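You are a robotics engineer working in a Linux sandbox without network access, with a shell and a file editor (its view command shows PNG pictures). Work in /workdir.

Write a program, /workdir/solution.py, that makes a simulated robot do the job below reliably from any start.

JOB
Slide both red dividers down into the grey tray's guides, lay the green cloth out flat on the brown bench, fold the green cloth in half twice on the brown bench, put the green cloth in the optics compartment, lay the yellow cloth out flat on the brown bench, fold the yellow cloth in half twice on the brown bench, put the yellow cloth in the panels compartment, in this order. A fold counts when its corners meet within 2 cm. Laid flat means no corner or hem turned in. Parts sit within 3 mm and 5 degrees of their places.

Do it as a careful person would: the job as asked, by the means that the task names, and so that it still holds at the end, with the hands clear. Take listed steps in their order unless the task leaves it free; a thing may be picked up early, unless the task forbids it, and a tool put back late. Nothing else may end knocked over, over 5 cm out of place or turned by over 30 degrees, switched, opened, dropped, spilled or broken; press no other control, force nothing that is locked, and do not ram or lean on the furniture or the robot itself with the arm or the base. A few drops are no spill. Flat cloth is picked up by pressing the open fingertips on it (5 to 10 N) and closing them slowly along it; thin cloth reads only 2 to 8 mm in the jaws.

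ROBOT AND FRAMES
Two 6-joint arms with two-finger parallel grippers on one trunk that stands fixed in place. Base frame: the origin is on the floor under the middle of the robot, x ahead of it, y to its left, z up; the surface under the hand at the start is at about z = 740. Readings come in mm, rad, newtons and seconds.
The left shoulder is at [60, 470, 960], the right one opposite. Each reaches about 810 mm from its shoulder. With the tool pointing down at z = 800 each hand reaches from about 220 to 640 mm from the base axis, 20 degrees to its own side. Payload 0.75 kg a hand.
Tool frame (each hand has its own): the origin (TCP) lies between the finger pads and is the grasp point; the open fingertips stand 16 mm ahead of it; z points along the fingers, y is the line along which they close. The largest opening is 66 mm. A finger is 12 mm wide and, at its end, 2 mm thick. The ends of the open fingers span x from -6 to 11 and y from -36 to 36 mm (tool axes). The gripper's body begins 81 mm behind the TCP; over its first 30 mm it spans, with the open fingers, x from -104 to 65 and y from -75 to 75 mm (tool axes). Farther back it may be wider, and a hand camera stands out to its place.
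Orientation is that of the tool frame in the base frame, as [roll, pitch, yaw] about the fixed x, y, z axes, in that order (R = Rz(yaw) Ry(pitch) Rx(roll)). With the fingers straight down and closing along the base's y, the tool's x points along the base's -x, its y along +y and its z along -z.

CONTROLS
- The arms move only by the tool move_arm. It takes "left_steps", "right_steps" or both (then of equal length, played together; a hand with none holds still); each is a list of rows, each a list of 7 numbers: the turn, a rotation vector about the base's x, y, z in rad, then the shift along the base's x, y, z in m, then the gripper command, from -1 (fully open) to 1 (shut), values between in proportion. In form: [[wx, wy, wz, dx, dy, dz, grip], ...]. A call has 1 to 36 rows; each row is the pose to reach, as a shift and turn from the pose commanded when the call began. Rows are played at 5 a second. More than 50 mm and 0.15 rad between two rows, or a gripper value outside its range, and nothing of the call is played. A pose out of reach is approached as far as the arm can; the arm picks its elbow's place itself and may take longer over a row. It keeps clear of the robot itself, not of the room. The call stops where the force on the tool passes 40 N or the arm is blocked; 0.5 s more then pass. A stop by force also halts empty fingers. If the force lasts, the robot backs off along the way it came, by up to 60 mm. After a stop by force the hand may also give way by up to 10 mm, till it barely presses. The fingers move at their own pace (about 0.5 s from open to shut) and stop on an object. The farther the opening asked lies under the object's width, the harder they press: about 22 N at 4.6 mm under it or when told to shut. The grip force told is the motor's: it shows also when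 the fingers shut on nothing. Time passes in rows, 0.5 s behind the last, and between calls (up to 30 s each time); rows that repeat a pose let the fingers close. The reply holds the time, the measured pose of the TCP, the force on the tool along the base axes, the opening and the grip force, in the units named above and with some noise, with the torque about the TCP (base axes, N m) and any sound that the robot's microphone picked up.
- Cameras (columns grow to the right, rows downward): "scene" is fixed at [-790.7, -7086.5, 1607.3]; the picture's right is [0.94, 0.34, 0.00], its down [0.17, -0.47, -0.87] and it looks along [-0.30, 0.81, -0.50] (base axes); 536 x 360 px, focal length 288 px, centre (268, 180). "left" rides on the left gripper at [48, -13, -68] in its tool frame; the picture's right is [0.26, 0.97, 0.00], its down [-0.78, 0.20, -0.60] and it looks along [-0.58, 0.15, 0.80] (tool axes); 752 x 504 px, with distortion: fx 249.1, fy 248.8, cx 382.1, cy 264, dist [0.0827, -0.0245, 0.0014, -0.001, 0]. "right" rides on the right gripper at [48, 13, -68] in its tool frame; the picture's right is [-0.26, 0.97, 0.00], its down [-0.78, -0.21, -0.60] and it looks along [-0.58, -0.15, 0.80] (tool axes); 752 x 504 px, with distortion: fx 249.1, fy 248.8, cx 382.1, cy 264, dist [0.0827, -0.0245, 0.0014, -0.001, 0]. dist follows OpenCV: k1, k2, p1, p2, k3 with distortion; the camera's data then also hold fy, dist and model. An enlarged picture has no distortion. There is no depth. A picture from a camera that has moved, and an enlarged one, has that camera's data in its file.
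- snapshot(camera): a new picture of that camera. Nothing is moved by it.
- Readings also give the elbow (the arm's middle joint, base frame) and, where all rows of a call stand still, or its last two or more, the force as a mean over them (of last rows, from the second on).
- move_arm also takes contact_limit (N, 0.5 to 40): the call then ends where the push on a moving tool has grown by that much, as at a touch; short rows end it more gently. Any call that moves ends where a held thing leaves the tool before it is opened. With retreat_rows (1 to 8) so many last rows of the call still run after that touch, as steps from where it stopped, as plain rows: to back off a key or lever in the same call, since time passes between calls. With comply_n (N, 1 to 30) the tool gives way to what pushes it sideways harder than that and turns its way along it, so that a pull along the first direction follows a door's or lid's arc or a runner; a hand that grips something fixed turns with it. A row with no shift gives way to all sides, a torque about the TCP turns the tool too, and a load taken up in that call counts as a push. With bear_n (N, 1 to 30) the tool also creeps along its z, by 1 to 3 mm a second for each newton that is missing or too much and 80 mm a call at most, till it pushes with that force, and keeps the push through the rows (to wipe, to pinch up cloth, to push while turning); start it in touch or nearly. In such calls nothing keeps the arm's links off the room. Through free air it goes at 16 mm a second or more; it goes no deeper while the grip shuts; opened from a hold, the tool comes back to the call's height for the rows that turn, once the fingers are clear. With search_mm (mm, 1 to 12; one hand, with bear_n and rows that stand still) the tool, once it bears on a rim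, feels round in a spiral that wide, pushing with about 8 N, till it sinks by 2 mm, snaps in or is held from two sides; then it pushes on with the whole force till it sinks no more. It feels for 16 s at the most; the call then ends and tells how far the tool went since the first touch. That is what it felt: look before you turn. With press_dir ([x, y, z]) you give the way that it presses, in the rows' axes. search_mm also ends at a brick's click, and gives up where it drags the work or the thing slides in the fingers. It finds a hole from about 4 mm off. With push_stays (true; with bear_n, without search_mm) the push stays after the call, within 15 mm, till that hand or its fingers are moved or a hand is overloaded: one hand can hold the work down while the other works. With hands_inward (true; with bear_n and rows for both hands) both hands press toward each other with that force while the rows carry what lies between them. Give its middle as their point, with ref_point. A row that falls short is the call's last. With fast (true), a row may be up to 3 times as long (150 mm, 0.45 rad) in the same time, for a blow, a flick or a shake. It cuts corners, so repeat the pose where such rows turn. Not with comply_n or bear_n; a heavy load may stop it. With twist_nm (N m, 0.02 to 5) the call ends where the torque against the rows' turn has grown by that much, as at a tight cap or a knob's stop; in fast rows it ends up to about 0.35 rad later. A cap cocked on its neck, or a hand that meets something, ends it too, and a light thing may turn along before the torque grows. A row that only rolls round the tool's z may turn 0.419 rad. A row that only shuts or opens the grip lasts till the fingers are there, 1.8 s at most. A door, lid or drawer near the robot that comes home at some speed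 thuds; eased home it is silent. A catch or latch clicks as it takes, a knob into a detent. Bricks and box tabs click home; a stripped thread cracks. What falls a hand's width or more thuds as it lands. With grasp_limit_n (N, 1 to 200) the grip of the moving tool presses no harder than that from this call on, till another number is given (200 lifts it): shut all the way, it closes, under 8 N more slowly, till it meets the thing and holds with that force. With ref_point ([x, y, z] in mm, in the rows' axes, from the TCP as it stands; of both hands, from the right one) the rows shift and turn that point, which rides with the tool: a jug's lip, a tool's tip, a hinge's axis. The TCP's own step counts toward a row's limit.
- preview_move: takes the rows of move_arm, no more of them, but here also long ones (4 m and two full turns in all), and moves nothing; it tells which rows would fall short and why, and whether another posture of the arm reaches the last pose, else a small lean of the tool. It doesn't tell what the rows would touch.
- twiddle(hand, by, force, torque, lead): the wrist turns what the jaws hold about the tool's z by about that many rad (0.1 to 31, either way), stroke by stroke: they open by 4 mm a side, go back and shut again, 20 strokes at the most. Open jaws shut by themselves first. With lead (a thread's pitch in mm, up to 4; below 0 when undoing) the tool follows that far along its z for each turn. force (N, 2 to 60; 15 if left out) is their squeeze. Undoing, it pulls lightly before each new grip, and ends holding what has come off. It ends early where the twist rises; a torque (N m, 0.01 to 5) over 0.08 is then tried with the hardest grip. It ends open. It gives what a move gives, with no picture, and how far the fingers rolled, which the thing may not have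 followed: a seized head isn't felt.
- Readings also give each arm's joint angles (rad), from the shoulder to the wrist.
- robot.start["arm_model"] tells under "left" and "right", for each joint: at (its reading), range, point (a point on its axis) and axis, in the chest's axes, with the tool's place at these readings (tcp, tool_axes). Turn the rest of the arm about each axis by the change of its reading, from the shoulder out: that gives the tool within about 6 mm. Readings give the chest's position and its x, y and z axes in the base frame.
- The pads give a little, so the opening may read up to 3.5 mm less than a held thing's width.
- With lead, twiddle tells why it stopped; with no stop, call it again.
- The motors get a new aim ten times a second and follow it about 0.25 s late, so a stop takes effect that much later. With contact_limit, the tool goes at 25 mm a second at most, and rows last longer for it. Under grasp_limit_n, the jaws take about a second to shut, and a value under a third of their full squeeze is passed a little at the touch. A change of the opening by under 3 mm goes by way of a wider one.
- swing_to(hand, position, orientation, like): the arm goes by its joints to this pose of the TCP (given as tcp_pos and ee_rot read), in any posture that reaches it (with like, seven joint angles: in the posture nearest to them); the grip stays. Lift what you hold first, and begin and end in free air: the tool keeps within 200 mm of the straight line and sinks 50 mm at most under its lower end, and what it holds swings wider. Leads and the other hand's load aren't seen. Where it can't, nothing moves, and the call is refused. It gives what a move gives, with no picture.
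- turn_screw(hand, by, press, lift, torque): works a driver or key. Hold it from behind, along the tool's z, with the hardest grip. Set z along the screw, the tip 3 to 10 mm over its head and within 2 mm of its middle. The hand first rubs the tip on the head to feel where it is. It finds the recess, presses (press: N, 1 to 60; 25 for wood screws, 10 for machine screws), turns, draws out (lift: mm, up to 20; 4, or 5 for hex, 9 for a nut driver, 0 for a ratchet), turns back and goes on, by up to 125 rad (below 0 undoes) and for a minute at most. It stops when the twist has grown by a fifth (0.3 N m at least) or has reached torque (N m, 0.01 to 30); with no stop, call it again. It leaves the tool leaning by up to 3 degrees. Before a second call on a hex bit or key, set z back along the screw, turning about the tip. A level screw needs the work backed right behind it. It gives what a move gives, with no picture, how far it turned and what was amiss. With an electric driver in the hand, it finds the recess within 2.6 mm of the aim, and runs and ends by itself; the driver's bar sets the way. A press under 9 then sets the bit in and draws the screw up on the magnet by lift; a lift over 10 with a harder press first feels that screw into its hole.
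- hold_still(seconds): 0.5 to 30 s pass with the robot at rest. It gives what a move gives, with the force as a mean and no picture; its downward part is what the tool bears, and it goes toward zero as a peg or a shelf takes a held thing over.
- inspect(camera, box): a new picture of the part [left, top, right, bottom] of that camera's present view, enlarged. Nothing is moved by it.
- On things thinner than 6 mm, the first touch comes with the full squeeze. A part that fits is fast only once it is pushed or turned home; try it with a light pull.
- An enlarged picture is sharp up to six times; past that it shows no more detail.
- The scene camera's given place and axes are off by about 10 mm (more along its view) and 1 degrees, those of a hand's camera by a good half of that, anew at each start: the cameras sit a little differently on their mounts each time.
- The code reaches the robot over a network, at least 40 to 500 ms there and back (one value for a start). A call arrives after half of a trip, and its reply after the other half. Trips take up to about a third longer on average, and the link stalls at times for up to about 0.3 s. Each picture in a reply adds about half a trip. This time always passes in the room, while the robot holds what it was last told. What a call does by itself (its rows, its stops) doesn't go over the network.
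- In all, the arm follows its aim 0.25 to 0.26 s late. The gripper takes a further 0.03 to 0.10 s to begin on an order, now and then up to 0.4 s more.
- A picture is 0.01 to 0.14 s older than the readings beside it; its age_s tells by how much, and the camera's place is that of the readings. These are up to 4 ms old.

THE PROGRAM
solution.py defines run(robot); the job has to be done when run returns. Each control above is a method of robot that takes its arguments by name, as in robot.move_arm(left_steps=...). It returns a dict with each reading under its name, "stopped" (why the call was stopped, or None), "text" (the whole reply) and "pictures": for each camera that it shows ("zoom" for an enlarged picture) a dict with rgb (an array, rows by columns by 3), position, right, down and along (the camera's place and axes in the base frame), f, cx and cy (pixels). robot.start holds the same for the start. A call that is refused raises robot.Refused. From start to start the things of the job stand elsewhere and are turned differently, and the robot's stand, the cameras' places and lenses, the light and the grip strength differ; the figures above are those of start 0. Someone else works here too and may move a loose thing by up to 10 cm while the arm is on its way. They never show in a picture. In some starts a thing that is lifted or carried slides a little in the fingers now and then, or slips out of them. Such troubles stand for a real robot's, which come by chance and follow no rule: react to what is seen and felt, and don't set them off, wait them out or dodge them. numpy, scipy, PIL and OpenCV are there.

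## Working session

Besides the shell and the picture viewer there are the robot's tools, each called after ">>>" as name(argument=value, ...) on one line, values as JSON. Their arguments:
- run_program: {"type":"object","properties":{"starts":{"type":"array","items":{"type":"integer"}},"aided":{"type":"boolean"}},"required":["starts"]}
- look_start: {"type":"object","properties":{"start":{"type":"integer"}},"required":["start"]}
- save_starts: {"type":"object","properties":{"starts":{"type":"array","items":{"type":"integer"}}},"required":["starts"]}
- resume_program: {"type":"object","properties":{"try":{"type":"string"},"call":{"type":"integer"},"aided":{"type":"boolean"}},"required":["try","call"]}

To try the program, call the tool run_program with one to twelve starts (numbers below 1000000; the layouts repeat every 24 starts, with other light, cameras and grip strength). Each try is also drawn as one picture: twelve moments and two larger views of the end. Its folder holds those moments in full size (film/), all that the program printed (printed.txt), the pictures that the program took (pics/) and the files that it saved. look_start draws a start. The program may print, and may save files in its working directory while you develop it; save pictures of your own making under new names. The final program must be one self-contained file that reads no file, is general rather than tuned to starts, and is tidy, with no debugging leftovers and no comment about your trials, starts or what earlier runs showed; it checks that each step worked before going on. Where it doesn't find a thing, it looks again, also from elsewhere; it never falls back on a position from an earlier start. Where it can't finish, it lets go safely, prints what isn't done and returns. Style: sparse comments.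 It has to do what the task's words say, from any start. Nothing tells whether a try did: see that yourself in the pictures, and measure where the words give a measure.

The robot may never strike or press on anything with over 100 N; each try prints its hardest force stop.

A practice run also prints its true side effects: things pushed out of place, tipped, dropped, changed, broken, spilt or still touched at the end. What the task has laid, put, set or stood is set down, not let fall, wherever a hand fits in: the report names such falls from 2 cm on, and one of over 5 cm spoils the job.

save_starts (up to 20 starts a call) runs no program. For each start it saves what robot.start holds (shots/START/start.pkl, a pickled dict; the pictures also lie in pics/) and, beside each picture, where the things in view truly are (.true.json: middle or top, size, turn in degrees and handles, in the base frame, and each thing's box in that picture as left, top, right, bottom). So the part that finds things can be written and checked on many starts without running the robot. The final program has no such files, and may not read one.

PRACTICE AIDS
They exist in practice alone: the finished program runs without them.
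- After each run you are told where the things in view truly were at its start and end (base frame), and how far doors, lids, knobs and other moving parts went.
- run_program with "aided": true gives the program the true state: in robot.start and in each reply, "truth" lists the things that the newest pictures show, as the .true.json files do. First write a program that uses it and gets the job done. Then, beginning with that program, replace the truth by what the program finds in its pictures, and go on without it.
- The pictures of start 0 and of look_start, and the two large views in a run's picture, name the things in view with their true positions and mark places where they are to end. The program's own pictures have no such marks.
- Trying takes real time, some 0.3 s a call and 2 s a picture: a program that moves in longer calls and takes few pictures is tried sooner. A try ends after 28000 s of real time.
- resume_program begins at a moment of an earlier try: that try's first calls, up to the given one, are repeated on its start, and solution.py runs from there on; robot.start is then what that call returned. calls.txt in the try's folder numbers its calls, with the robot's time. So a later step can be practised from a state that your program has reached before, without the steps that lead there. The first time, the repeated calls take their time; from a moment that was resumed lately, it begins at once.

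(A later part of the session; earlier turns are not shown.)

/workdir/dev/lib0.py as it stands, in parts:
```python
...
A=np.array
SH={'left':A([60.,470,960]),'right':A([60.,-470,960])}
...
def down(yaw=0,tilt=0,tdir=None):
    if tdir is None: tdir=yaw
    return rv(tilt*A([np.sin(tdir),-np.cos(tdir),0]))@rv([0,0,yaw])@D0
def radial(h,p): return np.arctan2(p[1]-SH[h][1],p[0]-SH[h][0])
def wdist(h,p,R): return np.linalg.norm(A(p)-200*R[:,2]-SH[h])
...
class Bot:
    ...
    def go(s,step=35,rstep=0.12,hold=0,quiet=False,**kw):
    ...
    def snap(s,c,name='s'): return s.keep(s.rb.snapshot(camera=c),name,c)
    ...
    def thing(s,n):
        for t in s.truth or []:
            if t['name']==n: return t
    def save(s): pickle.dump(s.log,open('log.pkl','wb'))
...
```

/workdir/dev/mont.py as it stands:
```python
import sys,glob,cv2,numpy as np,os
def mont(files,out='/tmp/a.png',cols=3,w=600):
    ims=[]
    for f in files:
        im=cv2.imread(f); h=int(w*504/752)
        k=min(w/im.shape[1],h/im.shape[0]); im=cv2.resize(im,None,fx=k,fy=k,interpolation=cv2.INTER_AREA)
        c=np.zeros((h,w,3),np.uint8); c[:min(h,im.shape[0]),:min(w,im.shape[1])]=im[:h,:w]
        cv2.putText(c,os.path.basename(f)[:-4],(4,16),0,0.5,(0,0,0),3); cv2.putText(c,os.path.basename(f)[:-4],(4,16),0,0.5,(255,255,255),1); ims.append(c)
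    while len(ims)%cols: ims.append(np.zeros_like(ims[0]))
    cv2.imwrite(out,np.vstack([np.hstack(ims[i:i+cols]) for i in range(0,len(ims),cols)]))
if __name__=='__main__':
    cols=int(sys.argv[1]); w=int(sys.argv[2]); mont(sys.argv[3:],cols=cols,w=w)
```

>>> run_program(starts=[0,3,4,13], aided=true)

```text
start 0: the program ran to its end; ended at 28 s after 16 calls; force stops 0; side effects: optics cloth is still touched; picture: runs/006_start0/film.png
truly, at the start (base frame, mm): divider middle [439.0, 32.0, 762.0], turned -54.0 degrees; divider middle [332.0, -16.0, 762.0], turned 86.0 degrees; green cloth middle [424.0, 390.0, 760.0], its own corners [[414.0, 370.0, 741.0], [377.0, 331.0, 744.0], [416.0, 279.0, 756.0], [491.0, 452.0, 741.0]], 30% lying open; brown bench top [635.0, 50.0, 740.0], turned -90.0 degrees; yellow cloth middle [626.0, 289.0, 758.0], its own corners [[574.0, 374.0, 743.0], [599.0, 297.0, 741.0], [616.0, 204.0, 741.0], [611.0, 346.0, 760.0]], 22% lying open; panels compartment top [639.0, -260.0, 744.0], turned -90.0 degrees; cloth tray middle [527.0, -260.0, 757.0], turned -90.0 degrees
truly, at the end (base frame, mm): divider middle [439.0, 32.0, 762.0], turned -54.0 degrees; divider middle [332.0, -16.0, 762.0], turned 86.0 degrees; green cloth middle [324.0, 223.0, 750.0], its own corners [[329.0, 391.0, 751.0], [346.0, 217.0, 741.0], [382.0, 77.0, 775.0], [366.0, 304.0, 752.0]], 34% lying open; brown bench top [635.0, 50.0, 740.0], turned -90.0 degrees; optics compartment top [415.0, -260.0, 744.0], turned -90.0 degrees; yellow cloth middle [626.0, 289.0, 758.0], its own corners [[574.0, 374.0, 743.0], [599.0, 297.0, 741.0], [616.0, 204.0, 741.0], [611.0, 346.0, 760.0]], 22% lying open; panels compartment top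 [639.0, -260.0, 744.0], turned -90.0 degrees; cloth tray middle [527.0, -260.0, 757.0], turned -90.0 degrees
2 [[414. 370. 741.]
 [377. 331. 744.]
 [416. 279. 756.]
 [491. 452. 741.]]
go t=3.9 real=2 left p=[416.  292.9 815.3] w=45.9 F=[0.3, -0.4, 2.3] gf=0.1 stop=None
go t=3.9 real=2 right p=[ 329.3 -249.3 1003.2] w=65.9 F=[2.1, 2.0, 1.7] gf=0.0 stop=None
go t=5.0 real=5 left p=[417.3 295.5 776. ] w=45.9 F=[-0.1, 0.8, 1.0] gf=0.0 stop=None
go t=6.7 real=7 left p=[418.4 296.1 759.4] w=46.2 F=[-1.1, -0.4, 3.3] gf=0.2 stop=stopped in row 3 (left hand): the force on the tool changed by as much as was asked; the commanded pose now lies on the row's line, as far along as the tool got
rows t=10.3 real=17 left p=[420.6 294.4 758.2] w=1.9 F=[-1.8, 0.6, 7.9] gf=22.0 stop=None
go t=12.3 real=24 left p=[414.5 297.7 886.4] w=1.9 F=[-0.2, 0.2, -0.4] gf=22.5 stop=None
go t=15.1 real=30 left p=[ 420.9  151.6 1147.3] w=1.5 F=[-3.0, 3.3, -6.7] gf=22.2 stop=None
go t=15.1 real=30 right p=[381.1 -60.7 993.1] w=65.9 F=[-1.2, -2.0, -1.1] gf=0.2 stop=None
{'name': 'green cloth', 'centre': [403.0, 181.0, 960.0], 'corners': [[352.0, 160.0, 896.0], [424.0, 129.0, 923.0], [442.0, 239.0, 887.0], [362.0, 208.0, 858.0]], 'top_z': 1139.0, 'own_corners': [[392.0, 172.0, 789.0], [424.0, 129.0, 923.0], [437.0, 146.0, 1123.0], [429.0, 161.0, 891.0]], 'lies_open': 0.11}
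go t=18.7 real=42 left p=[ 418.4  149.9 1139.7] w=1.5 F=[0.2, -0.9, -4.3] gf=22.4 stop=None
{'name': 'green cloth', 'centre': [396.0, 172.0, 962.0], 'corners': [[382.0, 228.0, 876.0], [361.0, 131.0, 898.0], [439.0, 135.0, 928.0], [409.0, 242.0, 889.0]], 'top_z': 1141.0, 'own_corners': [[394.0, 158.0, 791.0], [439.0, 135.0, 928.0], [436.0, 151.0, 1126.0], [430.0, 165.0, 894.0]], 'lies_open': 0.1}
go t=24.8 real=62 left p=[358.6  70.6 787.4] w=1.5 F=[-1.8, 2.9, 1.0] gf=21.8 stop=None
go t=24.8 real=62 right p=[ 329.9 -245.  1001.8] w=65.9 F=[1.9, 0.4, -0.4] gf=0.1 stop=None
go t=27.8 real=70 right p=[ 387.8  -71.3 1054.2] w=65.9 F=[-2.9, -3.5, -1.0] gf=0.1 stop=None
{'name': 'green cloth', 'centre': [324.0, 223.0, 750.0], 'corners': [[329.0, 391.0, 751.0], [330.0, 78.0, 776.0], [382.0, 77.0, 775.0], [369.0, 361.0, 750.0]], 'top_z': 794.0, 'own_corners': [[329.0, 391.0, 751.0], [346.0, 217.0, 741.0], [382.0, 77.0, 775.0], [366.0, 304.0, 752.0]], 'lies_open': 0.34}

start 3: the program ran to its end; ended at 27 s after 16 calls; force stops 0; side effects: optics cloth is still touched; picture: runs/006_start3/film.png
truly, at the start (base frame, mm): divider middle [328.0, -45.0, 762.0], turned 97.0 degrees; divider middle [509.0, -60.0, 762.0], turned -122.0 degrees; green cloth middle [331.0, 352.0, 758.0], its own corners [[328.0, 333.0, 740.0], [302.0, 270.0, 762.0], [346.0, 247.0, 746.0], [390.0, 421.0, 741.0]], 29% lying open; brown bench top [585.0, 0.0, 740.0], turned -90.0 degrees; optics compartment top [365.0, -310.0, 744.0], turned -90.0 degrees; yellow cloth middle [601.0, 262.0, 758.0], its own corners [[512.0, 333.0, 741.0], [565.0, 268.0, 741.0], [595.0, 176.0, 741.0], [687.0, 203.0, 745.0]], 23% lying open; panels compartment top [589.0, -310.0, 744.0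], turned -90.0 degrees; cloth tray middle [477.0, -310.0, 757.0], turned -90.0 degrees
truly, at the end (base frame, mm): divider middle [328.0, -45.0, 762.0], turned 97.0 degrees; divider middle [509.0, -60.0, 762.0], turned -122.0 degrees; green cloth middle [338.0, 213.0, 752.0], its own corners [[316.0, 384.0, 749.0], [372.0, 201.0, 741.0], [386.0, 62.0, 785.0], [344.0, 251.0, 741.0]], 44% lying open; brown bench top [585.0, 0.0, 740.0], turned -90.0 degrees; optics compartment top [365.0, -310.0, 744.0], turned -90.0 degrees; yellow cloth middle [601.0, 262.0, 758.0], its own corners [[512.0, 333.0, 741.0], [565.0, 268.0, 741.0], [595.0, 176.0, 741.0], [687.0, 203.0, 745.0]], 23% lying open; cloth tray middle [477.0, -310.0, 757.0], turned -90.0 degrees
2 [[328. 333. 740.]
 [302. 270. 762.]
 [346. 247. 746.]
 [390. 421. 741.]]
go t=3.6 real=3 left p=[342.6 259.9 816.1] w=46.1 F=[0.4, -0.4, 0.8] gf=0.1 stop=None
go t=3.6 real=3 right p=[ 329.7 -248.3 1000. ] w=66.1 F=[1.9, 2.0, -0.5] gf=0.0 stop=None
go t=4.8 real=5 left p=[345.6 263.4 776.3] w=46.1 F=[1.1, -0.4, 0.0] gf=0.1 stop=None
go t=6.6 real=9 left p=[345.9 263.5 757.5] w=46.1 F=[-0.3, -1.4, 3.9] gf=0.1 stop=stopped in row 4 (left hand): the force on the tool changed by as much as was asked; the commanded pose now lies on the row's line, as far along as the tool got
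rows t=10.0 real=18 left p=[348.7 261.4 756.6] w=1.6 F=[-0.2, 1.1, 7.6] gf=33.2 stop=None
go t=12.0 real=25 left p=[340.4 267.1 887.4] w=1.6 F=[0.5, 0.8, -1.0] gf=33.1 stop=None
go t=14.9 real=31 left p=[ 401.2  157.2 1149.3] w=1.6 F=[-2.5, 2.9, -2.5] gf=32.4 stop=None
go t=14.9 real=31 right p=[380.3 -60.7 993.8] w=66.1 F=[-1.5, -1.4, -0.8] gf=0.0 stop=None
{'name': 'green cloth', 'centre': [382.0, 186.0, 988.0], 'corners': [[344.0, 156.0, 916.0], [403.0, 115.0, 937.0], [437.0, 194.0, 875.0], [356.0, 245.0, 868.0]], 'top_z': 1151.0, 'own_corners': [[395.0, 242.0, 836.0], [403.0, 115.0, 937.0], [412.0, 154.0, 1150.0], [367.0, 156.0, 927.0]], 'lies_open': 0.13}
go t=18.1 real=38 left p=[ 402.3  153.4 1142.2] w=1.6 F=[3.8, -2.1, 2.5] gf=33.3 stop=None
{'name': 'green cloth', 'centre': [377.0, 174.0, 980.0], 'corners': [[351.0, 134.0, 909.0], [421.0, 115.0, 930.0], [428.0, 193.0, 867.0], [324.0, 213.0, 868.0]], 'top_z': 1143.0, 'own_corners': [[375.0, 226.0, 827.0], [421.0, 115.0, 930.0], [415.0, 153.0, 1142.0], [373.0, 141.0, 920.0]], 'lies_open': 0.12}
go t=24.4 real=53 left p=[369.9  59.7 784.7] w=1.6 F=[-2.4, 3.1, 0.1] gf=32.8 stop=None
go t=24.4 real=53 right p=[ 332.9 -244.9 1001.7] w=66.1 F=[1.4, 1.4, 0.1] gf=0.0 stop=None
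go t=27.2 real=58 right p=[ 383.9  -69.9 1055.5] w=66.1 F=[-3.0, -3.2, -1.8] gf=0.1 stop=None
{'name': 'green cloth', 'centre': [338.0, 213.0, 752.0], 'corners': [[340.0, 65.0, 769.0], [386.0, 62.0, 785.0], [402.0, 315.0, 750.0], [305.0, 375.0, 741.0]], 'top_z': 786.0, 'own_corners': [[316.0, 384.0, 749.0], [372.0, 201.0, 741.0], [386.0, 62.0, 785.0], [344.0, 251.0, 741.0]], 'lies_open': 0.44}

start 4: the program ran to its end; ended at 28 s after 16 calls; force stops 0; side effects: cloth divider0 is still touched; picture: runs/006_start4/film.png
truly, at the start (base frame, mm): divider middle [348.0, -4.0, 762.0], turned 78.0 degrees; divider middle [535.0, -49.0, 762.0], turned 160.0 degrees; green cloth middle [342.0, 351.0, 758.0], its own corners [[341.0, 342.0, 740.0], [301.0, 293.0, 761.0], [333.0, 328.0, 807.0], [436.0, 407.0, 741.0]], 26% lying open; brown bench top [585.0, 0.0, 740.0], turned -90.0 degrees; optics compartment top [365.0, -310.0, 744.0], turned -90.0 degrees; yellow cloth middle [586.0, 267.0, 756.0], its own corners [[526.0, 355.0, 746.0], [574.0, 286.0, 740.0], [597.0, 140.0, 741.0], [635.0, 279.0, 750.0]], 22% lying open; panels compartment top [589.0, -310.0, 744.0], turned -90.0 degrees; cloth tray middle [477.0, -310.0, 757.0], turned -90.0 degrees
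truly, at the end (base frame, mm): divider middle [354.0, -23.0, 762.0], turned 78.0 degrees; divider middle [535.0, -49.0, 762.0], turned 160.0 degrees; green cloth middle [343.0, 353.0, 758.0], its own corners [[341.0, 342.0, 740.0], [301.0, 294.0, 763.0], [341.0, 328.0, 805.0], [434.0, 423.0, 741.0]], 26% lying open; brown bench top [585.0, 0.0, 740.0], turned -90.0 degrees; optics compartment top [365.0, -310.0, 744.0], turned -90.0 degrees; yellow cloth middle [586.0, 267.0, 756.0], its own corners [[526.0, 355.0, 746.0], [574.0, 286.0, 740.0], [597.0, 140.0, 741.0], [635.0, 279.0, 750.0]], 22% lying open; panels compartment top [589.0, -310.0, 744.0], turned -90.0 degrees; cloth tray middle [477.0, -310.0, 757.0], turned -90.0 degrees
3 [[341. 342. 740.]
 [301. 293. 761.]
 [333. 328. 807.]
 [436. 407. 741.]]
go t=3.3 real=2 left p=[420.7 400.2 814.6] w=46.0 F=[0.8, 0.2, 1.6] gf=0.1 stop=None
go t=3.3 real=2 right p=[ 330.5 -251.3 1002.5] w=66.0 F=[2.8, 2.2, 1.6] gf=0.1 stop=None
go t=4.6 real=4 left p=[421.  401.2 775.7] w=46.0 F=[-0.5, 1.3, 0.4] gf=0.2 stop=None
go t=6.4 real=7 left p=[423.5 399.1 758.4] w=46.0 F=[1.0, 0.3, 3.6] gf=0.2 stop=stopped in row 3 (left hand): the force on the tool changed by as much as was asked; the commanded pose now lies on the row's line, as far along as the tool got
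rows t=10.2 real=16 left p=[426.2 397.6 758.1] w=0.0 F=[-0.4, 0.0, 4.7] gf=19.5 stop=None
go t=12.3 real=19 left p=[417.  400.2 888.2] w=0.0 F=[-0.1, 0.1, -1.2] gf=19.8 stop=None
go t=15.4 real=22 left p=[ 410.2  170.2 1151.5] w=0.0 F=[-3.8, 2.9, -2.0] gf=19.8 stop=None
go t=15.4 real=22 right p=[385.4 -43.2 991.1] w=66.0 F=[-1.8, -1.3, -0.6] gf=0.2 stop=None
{'name': 'green cloth', 'centre': [343.0, 353.0, 758.0], 'corners': [[279.0, 324.0, 750.0], [385.0, 277.0, 747.0], [434.0, 423.0, 741.0], [326.0, 432.0, 753.0]], 'top_z': 805.0, 'own_corners': [[341.0, 342.0, 740.0], [301.0, 294.0, 763.0], [341.0, 328.0, 805.0], [434.0, 423.0, 741.0]], 'lies_open': 0.26}
go t=18.8 real=26 left p=[ 410.   165.3 1145.9] w=0.0 F=[2.2, -0.7, 0.1] gf=20.2 stop=None
{'name': 'green cloth', 'centre': [343.0, 353.0, 758.0], 'corners': [[279.0, 324.0, 750.0], [385.0, 277.0, 747.0], [434.0, 423.0, 741.0], [326.0, 432.0, 753.0]], 'top_z': 805.0, 'own_corners': [[341.0, 342.0, 740.0], [301.0, 294.0, 763.0], [341.0, 328.0, 805.0], [434.0, 423.0, 741.0]], 'lies_open': 0.26}
go t=25.2 real=30 left p=[379.5  57.5 802. ] w=0.0 F=[-1.3, 5.9, 14.7] gf=19.7 stop=None
go t=25.2 real=30 right p=[ 330.9 -243.  1004.6] w=66.0 F=[0.7, 1.5, 0.8] gf=0.1 stop=None
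go t=28.1 real=32 right p=[ 386.7  -72.  1053.1] w=66.0 F=[-3.0, -3.6, -1.2] gf=0.0 stop=None
{'name': 'green cloth', 'centre': [343.0, 353.0, 758.0], 'corners': [[279.0, 324.0, 750.0], [385.0, 277.0, 747.0], [434.0, 423.0, 741.0], [326.0, 432.0, 753.0]], 'top_z': 805.0, 'own_corners': [[341.0, 342.0, 740.0], [301.0, 294.0, 763.0], [341.0, 328.0, 805.0], [434.0, 423.0, 741.0]], 'lies_open': 0.26}

start 13: the program ran to its end; ended at 34 s after 16 calls; force stops 0; side effects: optics cloth is still touched; picture: runs/006_start13/film.png
truly, at the start (base frame, mm): divider middle [390.0, -28.0, 762.0], turned -103.0 degrees; divider middle [582.0, 58.0, 762.0], turned 81.0 degrees; green cloth middle [356.0, 279.0, 758.0], its own corners [[377.0, 273.0, 740.0], [302.0, 215.0, 759.0], [350.0, 174.0, 748.0], [419.0, 347.0, 741.0]], 28% lying open; brown bench top [585.0, 0.0, 740.0], turned -90.0 degrees; optics compartment top [365.0, -310.0, 744.0], turned -90.0 degrees; yellow cloth middle [592.0, 218.0, 761.0], its own corners [[523.0, 301.0, 741.0], [553.0, 221.0, 741.0], [555.0, 143.0, 742.0], [694.0, 165.0, 744.0]], 26% lying open; panels compartment top [589.0, -310.0, 744.0], turned -90.0 degrees; cloth tray middle [477.0, -310.0, 757.0], turned -90.0 degrees
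truly, at the end (base frame, mm): divider middle [390.0, -28.0, 762.0], turned -103.0 degrees; divider middle [582.0, 58.0, 762.0], turned 81.0 degrees; green cloth middle [345.0, 222.0, 752.0], its own corners [[282.0, 373.0, 748.0], [306.0, 204.0, 741.0], [389.0, 66.0, 771.0], [365.0, 258.0, 741.0]], 39% lying open; brown bench top [585.0, 0.0, 740.0], turned -90.0 degrees; optics compartment top [365.0, -310.0, 744.0], turned -90.0 degrees; yellow cloth middle [592.0, 218.0, 761.0], its own corners [[523.0, 301.0, 741.0], [553.0, 221.0, 741.0], [555.0, 143.0, 742.0], [694.0, 165.0, 744.0]], 26% lying open; cloth tray middle [477.0, -310.0, 757.0], turned -90.0 degrees
2 [[377. 273. 740.]
 [302. 215. 759.]
 [350. 174. 748.]
 [419. 347. 741.]]
go t=3.5 real=2 left p=[350.7 192.5 812.5] w=45.9 F=[0.4, -0.1, 1.1] gf=0.1 stop=None
go t=3.5 real=2 right p=[ 328.4 -248.1 1002.5] w=65.9 F=[1.7, 2.0, 0.4] gf=0.1 stop=None
go t=4.8 real=4 left p=[353.  187.2 777.9] w=45.9 F=[0.9, 0.4, 1.1] gf=0.0 stop=None
go t=6.9 real=7 left p=[352.5 187.5 757.1] w=46.2 F=[-0.8, 0.1, 3.8] gf=0.3 stop=stopped in row 4 (left hand): the force on the tool changed by as much as was asked; the commanded pose now lies on the row's line, as far along as the tool got
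rows t=15.4 real=27 left p=[354.8 185.4 756.9] w=3.8 F=[-0.4, 0.3, 7.1] gf=3.5 stop=None
go t=17.6 real=33 left p=[346.2 193.7 885.2] w=1.9 F=[-0.7, 0.2, -1.9] gf=26.0 stop=None
go t=20.5 real=42 left p=[ 408.2  143.9 1144.3] w=1.9 F=[-2.0, 3.0, -4.2] gf=25.8 stop=None
go t=20.5 real=42 right p=[378.6 -59.1 994.6] w=65.9 F=[-1.5, -1.5, 0.3] gf=0.1 stop=None
{'name': 'green cloth', 'centre': [394.0, 169.0, 975.0], 'corners': [[363.0, 210.0, 836.0], [351.0, 133.0, 910.0], [431.0, 140.0, 897.0], [455.0, 205.0, 877.0]], 'top_z': 1137.0, 'own_corners': [[383.0, 226.0, 817.0], [333.0, 178.0, 924.0], [423.0, 133.0, 1136.0], [351.0, 133.0, 910.0]], 'lies_open': 0.13}
go t=24.1 real=50 left p=[ 406.1  144.6 1145.2] w=1.9 F=[-4.0, 2.7, -5.2] gf=26.4 stop=None
{'name': 'green cloth', 'centre': [386.0, 165.0, 977.0], 'corners': [[326.0, 155.0, 925.0], [423.0, 137.0, 1139.0], [445.0, 209.0, 887.0], [359.0, 219.0, 820.0]], 'top_z': 1140.0, 'own_corners': [[359.0, 219.0, 820.0], [326.0, 155.0, 925.0], [423.0, 137.0, 1139.0], [360.0, 114.0, 912.0]], 'lies_open': 0.14}
go t=30.5 real=65 left p=[367.3  66.1 777. ] w=1.9 F=[-2.2, 2.4, -0.2] gf=26.3 stop=None
go t=30.5 real=65 right p=[ 331.  -244.9 1000.9] w=65.9 F=[1.6, 2.1, -0.6] gf=0.2 stop=None
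go t=33.4 real=73 right p=[ 388.2  -72.7 1054.5] w=65.9 F=[-2.6, -3.5, -1.2] gf=0.1 stop=None
{'name': 'green cloth', 'centre': [345.0, 222.0, 752.0], 'corners': [[282.0, 373.0, 748.0], [349.0, 62.0, 755.0], [389.0, 66.0, 771.0], [407.0, 306.0, 749.0]], 'top_z': 775.0, 'own_corners': [[282.0, 373.0, 748.0], [306.0, 204.0, 741.0], [389.0, 66.0, 771.0], [365.0, 258.0, 741.0]], 'lies_open': 0.39}
```

```bash
cd /workdir; python3 dev/mont.py 6 330 $(for d in $(ls -d runs/* | tail -4); do ls $d/v_*.png; done)
```

```text
(no output)
```

View /tmp/a.png

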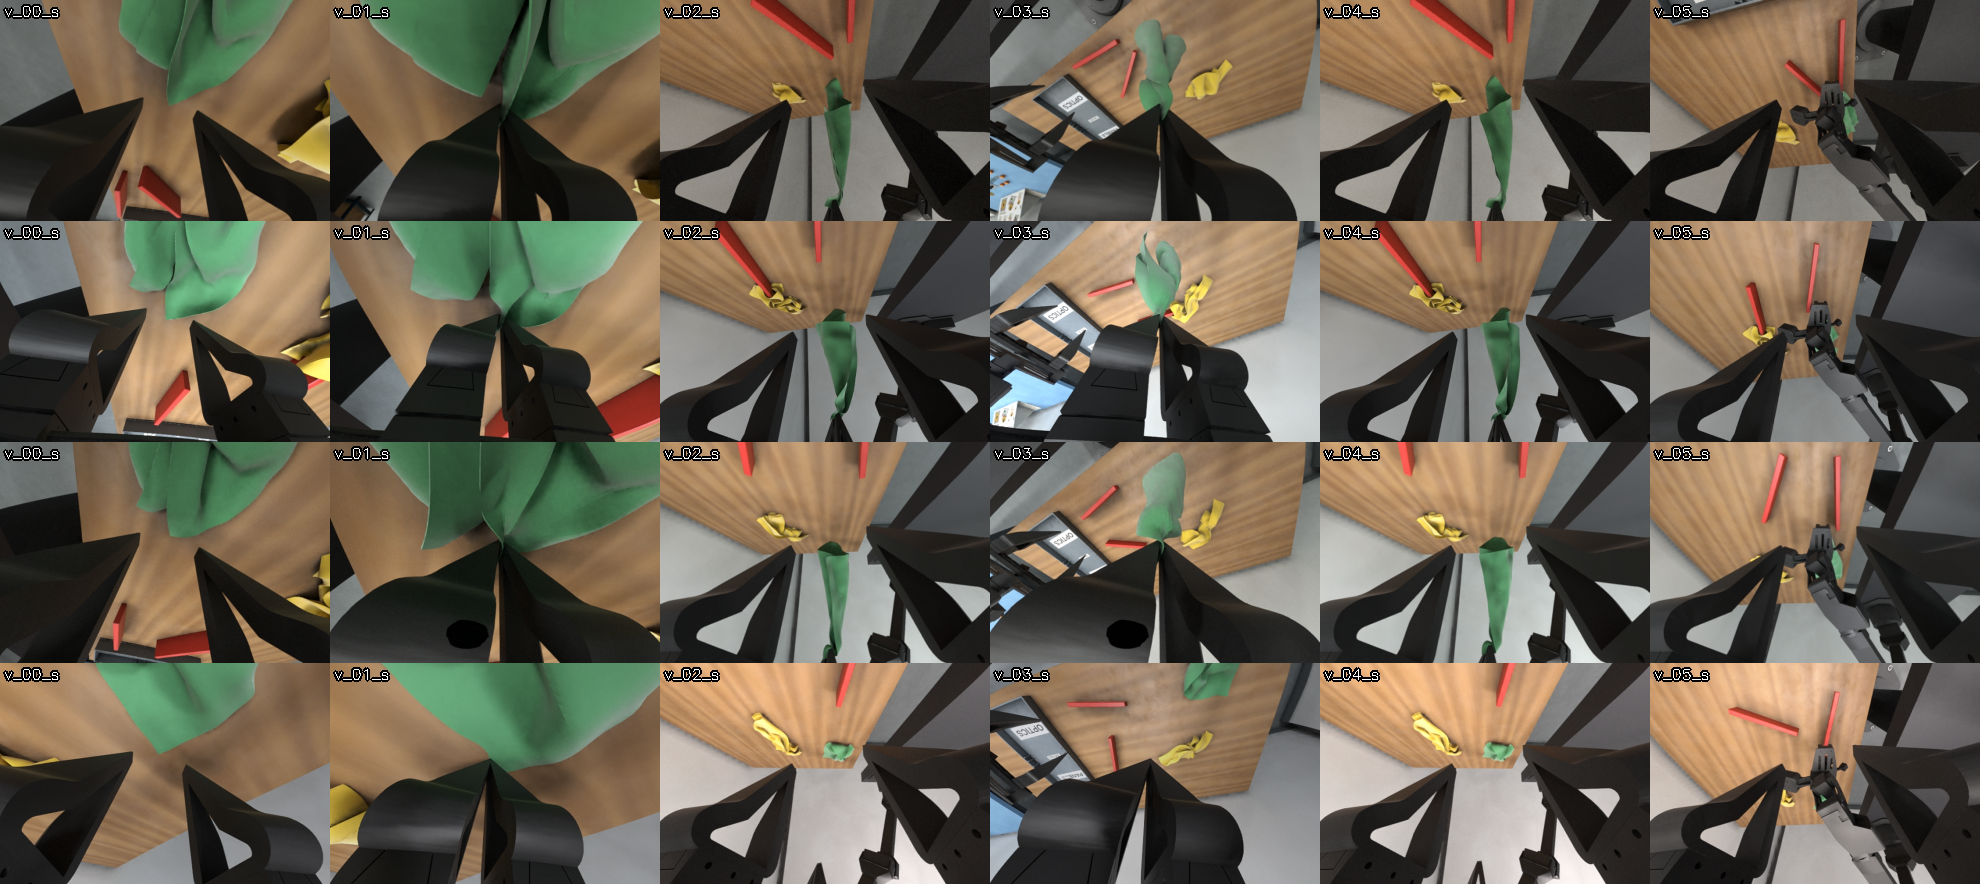

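```bash
cd /workdir && python3 -c "
import pickle,numpy as np
from scipy.spatial.transform import Rotation as Ro
np.set_printoptions(precision=2,suppress=True,linewidth=200)
for s in range(24):
    d=pickle.load(open(f'shots/{s}/start.pkl','rb'))
    h='left';p=d['pictures'][h];R=Ro.from_euler('xyz',d[h+'_ee_rot']).as_matrix()
    q=d['pictures']['right'];R2=Ro.from_euler('xyz',d['right_ee_rot']).as_matrix()
    print(s,(R.T@(p['position']-d[h+'_tcp_pos'])).round(),R.T@p['along'],R.T@p['right'],p['f'],p['rgb'].shape[:2],p['dist'][:2],(R2.T@(q['position']-d['right_tcp_pos'])).round(),q['f'],d['pictures']['scene']['position'].round(),d['pictures']['scene']['f'],d['chest position'][2])
"
python3 -c "
import cv2,numpy as np
rows=[]
for s in range(0,24,6):
    r=[]
    for ss in range(s,s+6):
        im=cv2.imread(f'shots/{ss}/pics/000_left.png'); im=cv2.resize(im,(330,221),interpolation=cv2.INTER_AREA)
        cv2.putText(im,f'{ss}',(5,20),0,0.7,(255,255,255),2)
        r.append(im)
    rows.append(np.hstack(r))
cv2.imwrite(f'/tmp/a.png',np.vstack(rows))
"
```

```text
0 [ 47. -12. -67.] [-0.58  0.15  0.8 ] [ 0.25  0.97 -0.  ] 249.1 (504, 752) [ 0.08 -0.02] [ 48.  13. -67.] 249.1 [ -791. -7086.  1607.] 288.3 959.9
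1 [ 47. -12. -67.] [-0.58  0.15  0.8 ] [0.26 0.97 0.  ] 249.1 (504, 752) [ 0.08 -0.02] [ 48.  13. -67.] 249.1 [  200. -7399.  2248.] 319.7 959.8
2 [ 47. -12. -67.] [-0.58  0.15  0.8 ] [ 0.26  0.97 -0.  ] 249.1 (504, 752) [ 0.08 -0.02] [ 48.  13. -67.] 249.1 [-126.   -7. 1484.] 212.0 959.9
3 [ 48. -12. -67.] [-0.58  0.15  0.8 ] [ 0.26  0.97 -0.  ] 249.1 (504, 752) [ 0.08 -0.02] [ 47.  12. -67.] 249.1 [-1077. -7782.  2094.] 383.5 960.0
4 [ 47. -13. -67.] [-0.58  0.15  0.8 ] [ 0.25  0.97 -0.  ] 249.1 (504, 752) [ 0.08 -0.02] [ 47.  13. -67.] 249.1 [  379. -7659.  2339.] 382.7 960.1
5 [ 49. -13. -67.] [-0.58  0.15  0.8 ] [ 0.26  0.97 -0.  ] 249.1 (504, 752) [ 0.08 -0.02] [ 47.  12. -67.] 249.1 [ -236. -7820.  2243.] 422.1 959.8
6 [ 46. -12. -67.] [-0.58  0.15  0.8 ] [ 0.26  0.97 -0.  ] 249.1 (504, 752) [ 0.08 -0.02] [ 48.  13. -67.] 249.1 [  553. -7143.  2154.] 290.9 960.0
7 [ 48. -13. -67.] [-0.58  0.15  0.8 ] [0.26 0.97 0.  ] 249.1 (504, 752) [ 0.08 -0.02] [ 47.  12. -67.] 249.1 [  356. -8345.  2143.] 462.4 960.0
8 [ 47. -12. -67.] [-0.58  0.15  0.8 ] [0.26 0.97 0.  ] 249.1 (504, 752) [ 0.08 -0.02] [ 48.  13. -67.] 249.1 [  272. -7142.  1778.] 218.2 959.9
9 [ 47. -13. -67.] [-0.58  0.15  0.8 ] [0.26 0.97 0.  ] 249.1 (504, 752) [ 0.08 -0.02] [ 47.  13. -67.] 249.1 [-272.  853. 2312.] 207.7 959.9
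10 [ 47. -12. -67.] [-0.58  0.15  0.8 ] [ 0.26  0.97 -0.  ] 249.1 (504, 752) [ 0.08 -0.02] [ 48.  13. -67.] 249.1 [   20. -8386.  2162.] 494.5 960.1
11 [ 47. -12. -67.] [-0.58  0.16  0.8 ] [ 0.26  0.97 -0.  ] 249.1 (504, 752) [ 0.08 -0.02] [ 48.  13. -67.] 249.1 [  106. -8526.  1928.] 487.2 960.1
12 [ 48. -12. -67.] [-0.58  0.15  0.8 ] [ 0.26  0.97 -0.  ] 249.1 (504, 752) [ 0.08 -0.02] [ 48.  12. -67.] 249.1 [  348. -7816.  1687.] 384.1 960.0
13 [ 48. -13. -67.] [-0.58  0.15  0.8 ] [0.26 0.97 0.  ] 249.1 (504, 752) [ 0.08 -0.02] [ 47.  12. -67.] 249.1 [-1368. -7726.  2146.] 356.0 960.1
14 [ 48. -13. -67.] [-0.58  0.15  0.8 ] [ 0.25  0.97 -0.  ] 249.1 (504, 752) [ 0.08 -0.02] [ 47.  12. -67.] 249.1 [  -44. -7440.  2059.] 343.8 959.8
15 [ 48. -13. -67.] [-0.58  0.15  0.8 ] [ 0.26  0.97 -0.  ] 249.1 (504, 752) [ 0.08 -0.02] [ 48.  12. -67.] 249.1 [ -730. -7450.  2261.] 289.7 960.0
16 [ 49. -12. -67.] [-0.58  0.15  0.8 ] [ 0.25  0.97 -0.  ] 249.1 (504, 752) [ 0.08 -0.02] [ 48.  12. -67.] 249.1 [ -220. -7761.  2064.] 426.0 960.1
17 [ 47. -13. -67.] [-0.58  0.15  0.8 ] [0.26 0.97 0.  ] 249.1 (504, 752) [ 0.08 -0.02] [ 47.  13. -67.] 249.1 [  190. -8225.  2312.] 477.0 959.9
18 [ 47. -13. -67.] [-0.58  0.15  0.8 ] [ 0.26  0.97 -0.  ] 249.1 (504, 752) [ 0.08 -0.02] [ 48.  13. -67.] 249.1 [  565. -7264.  2090.] 278.1 960.1
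19 [ 47. -13. -67.] [-0.58  0.15  0.8 ] [0.26 0.97 0.  ] 249.1 (504, 752) [ 0.08 -0.02] [ 47.  13. -67.] 249.1 [-114.  -12. 1501.] 207.9 960.1
20 [ 47. -13. -67.] [-0.58  0.15  0.8 ] [0.26 0.97 0.  ] 249.1 (504, 752) [ 0.08 -0.02] [ 47.  13. -67.] 249.1 [ -948. -7367.  2148.] 288.5 960.0
21 [ 47. -13. -67.] [-0.58  0.15  0.8 ] [ 0.26  0.97 -0.  ] 249.1 (504, 752) [ 0.08 -0.02] [ 47.  13. -67.] 249.1 [ -575. -7773.  2249.] 392.5 960.0
22 [ 47. -12. -67.] [-0.58  0.15  0.8 ] [ 0.25  0.97 -0.  ] 249.1 (504, 752) [ 0.08 -0.02] [ 48.  12. -67.] 249.1 [ -502. -7300.  2092.] 339.1 960.1
23 [ 47. -12. -67.] [-0.58  0.15  0.8 ] [ 0.26  0.97 -0.  ] 249.1 (504, 752) [ 0.08 -0.02] [ 48.  13. -67.] 249.1 [ -325. -8337.  2029.] 494.5 959.8
```

View /tmp/a.png

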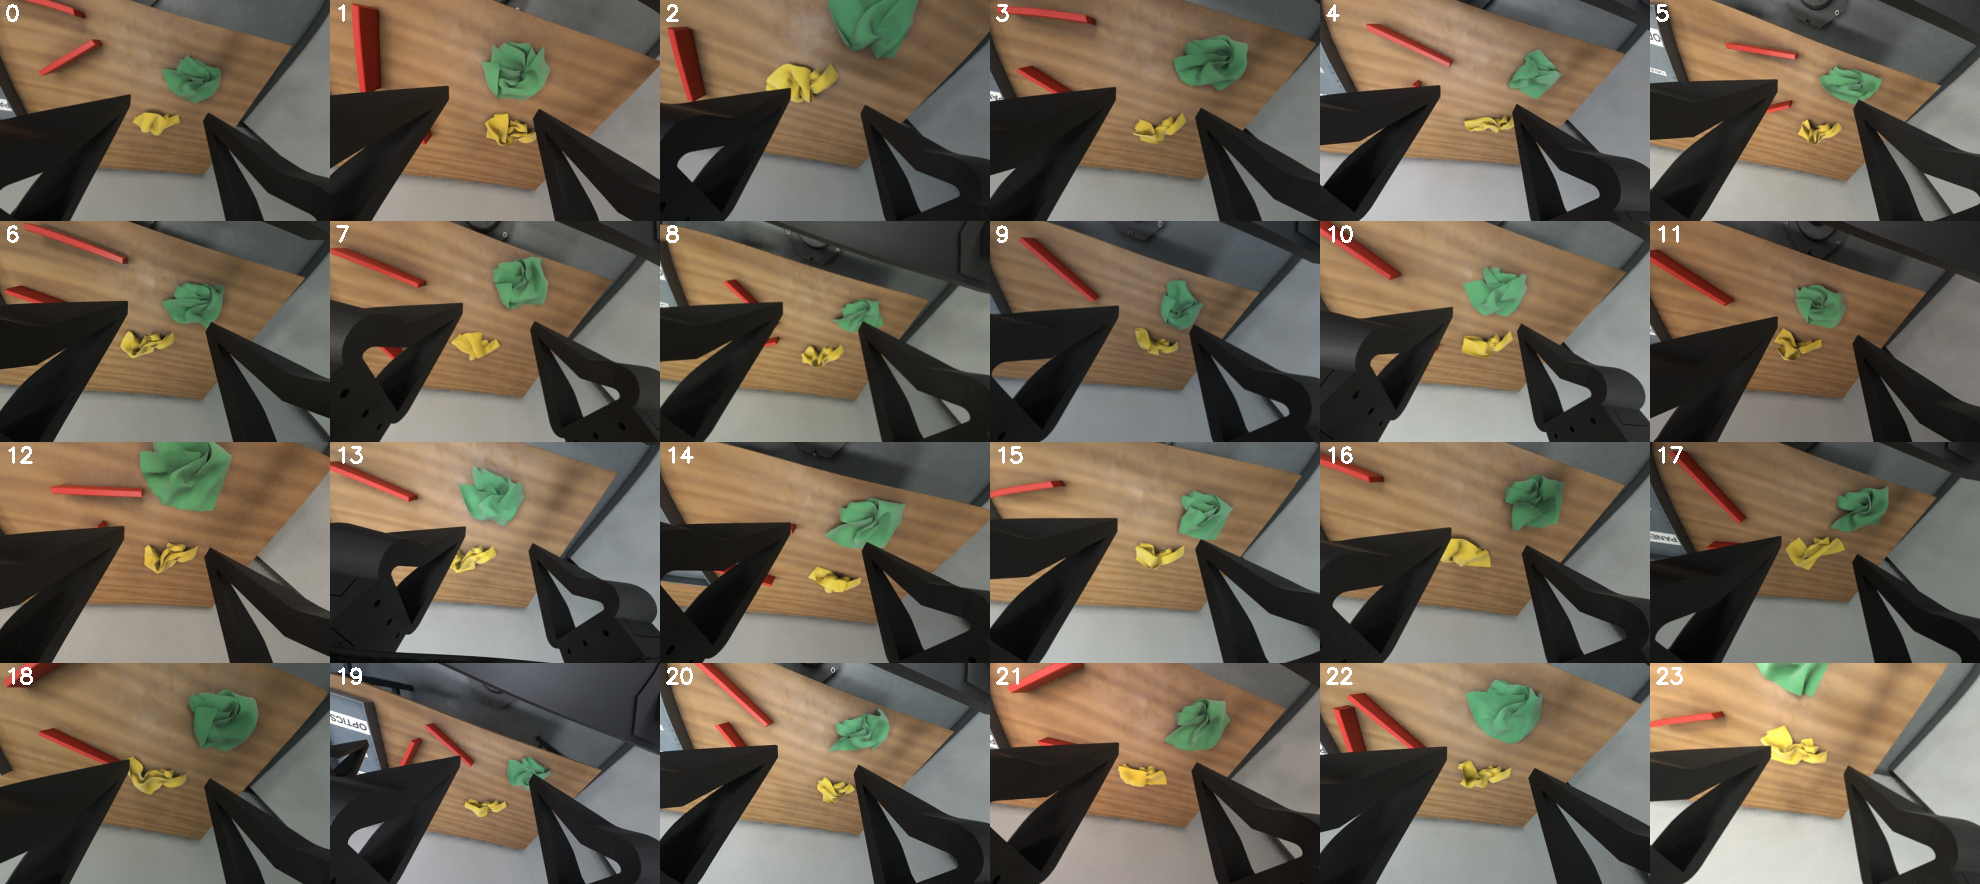

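```bash
cd /workdir && cat > solution.py <<'EOF'
import sys; sys.path.insert(0,'/workdir/dev')
from lib0 import *
import io,contextlib
def run(robot):
    with open('out.txt','w') as f, contextlib.redirect_stdout(f): main(robot)
def main(robot):
    b=Bot(robot); L='left'; Rr='right'
    b.log.append(('start',robot.start))
    b.go(left=([330,300,1050],down(-0.3)),right=([300,-250,1080],down(0.3)))
    b.snap(Rr,None); b.snap(L,None)
    t=b.thing('cloth tray'); c=A(t['centre'])
    for g in (-0.4,0.3,1,-1):
        b.go(left=(None,None,g),right=(None,None,g),hold=3); b.snap(Rr,None); b.snap(L,None)
    rng=np.random.default_rng(1)
    first=None
    for i in range(24):
        T={}
        for h in SH:
            while True:
                if h==Rr:
                    p=c+[rng.uniform(-200,120),rng.uniform(-150,220),0]; p[1]=min(p[1],-90); tgt=c
                else:
                    p=A([rng.uniform(300,620),rng.uniform(130,480),0]); tgt=None
                p[2]=rng.uniform(870,1080)
                a=radial(h,p); yaw=a+rng.uniform(-1.8,1.8)
                R=down(yaw,rng.uniform(-0.1,0.6),a+rng.uniform(-1,1))
                if not 300<wdist(h,p,R)<580: continue
                if tgt is not None:
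                    v=R.T@(tgt-p)-[48,13,-68]; v/=np.linalg.norm(v)
                    if v@[-0.4,-0.15,0.9]<0.85: continue
                break
            T[h]=(p,R)
        if i==0: first=T
        if i in (8,16,23): T=first
        b.go(left=(None,down(radial(L,b.p(L)))),right=(None,down(radial(Rr,b.p(Rr)))),quiet=True,rstep=0.14)
        b.go(**T,hold=1,step=45,rstep=0.14); b.snap(Rr,None); b.snap(L,None)
    b.save()
EOF
```

```text
(no output)
```

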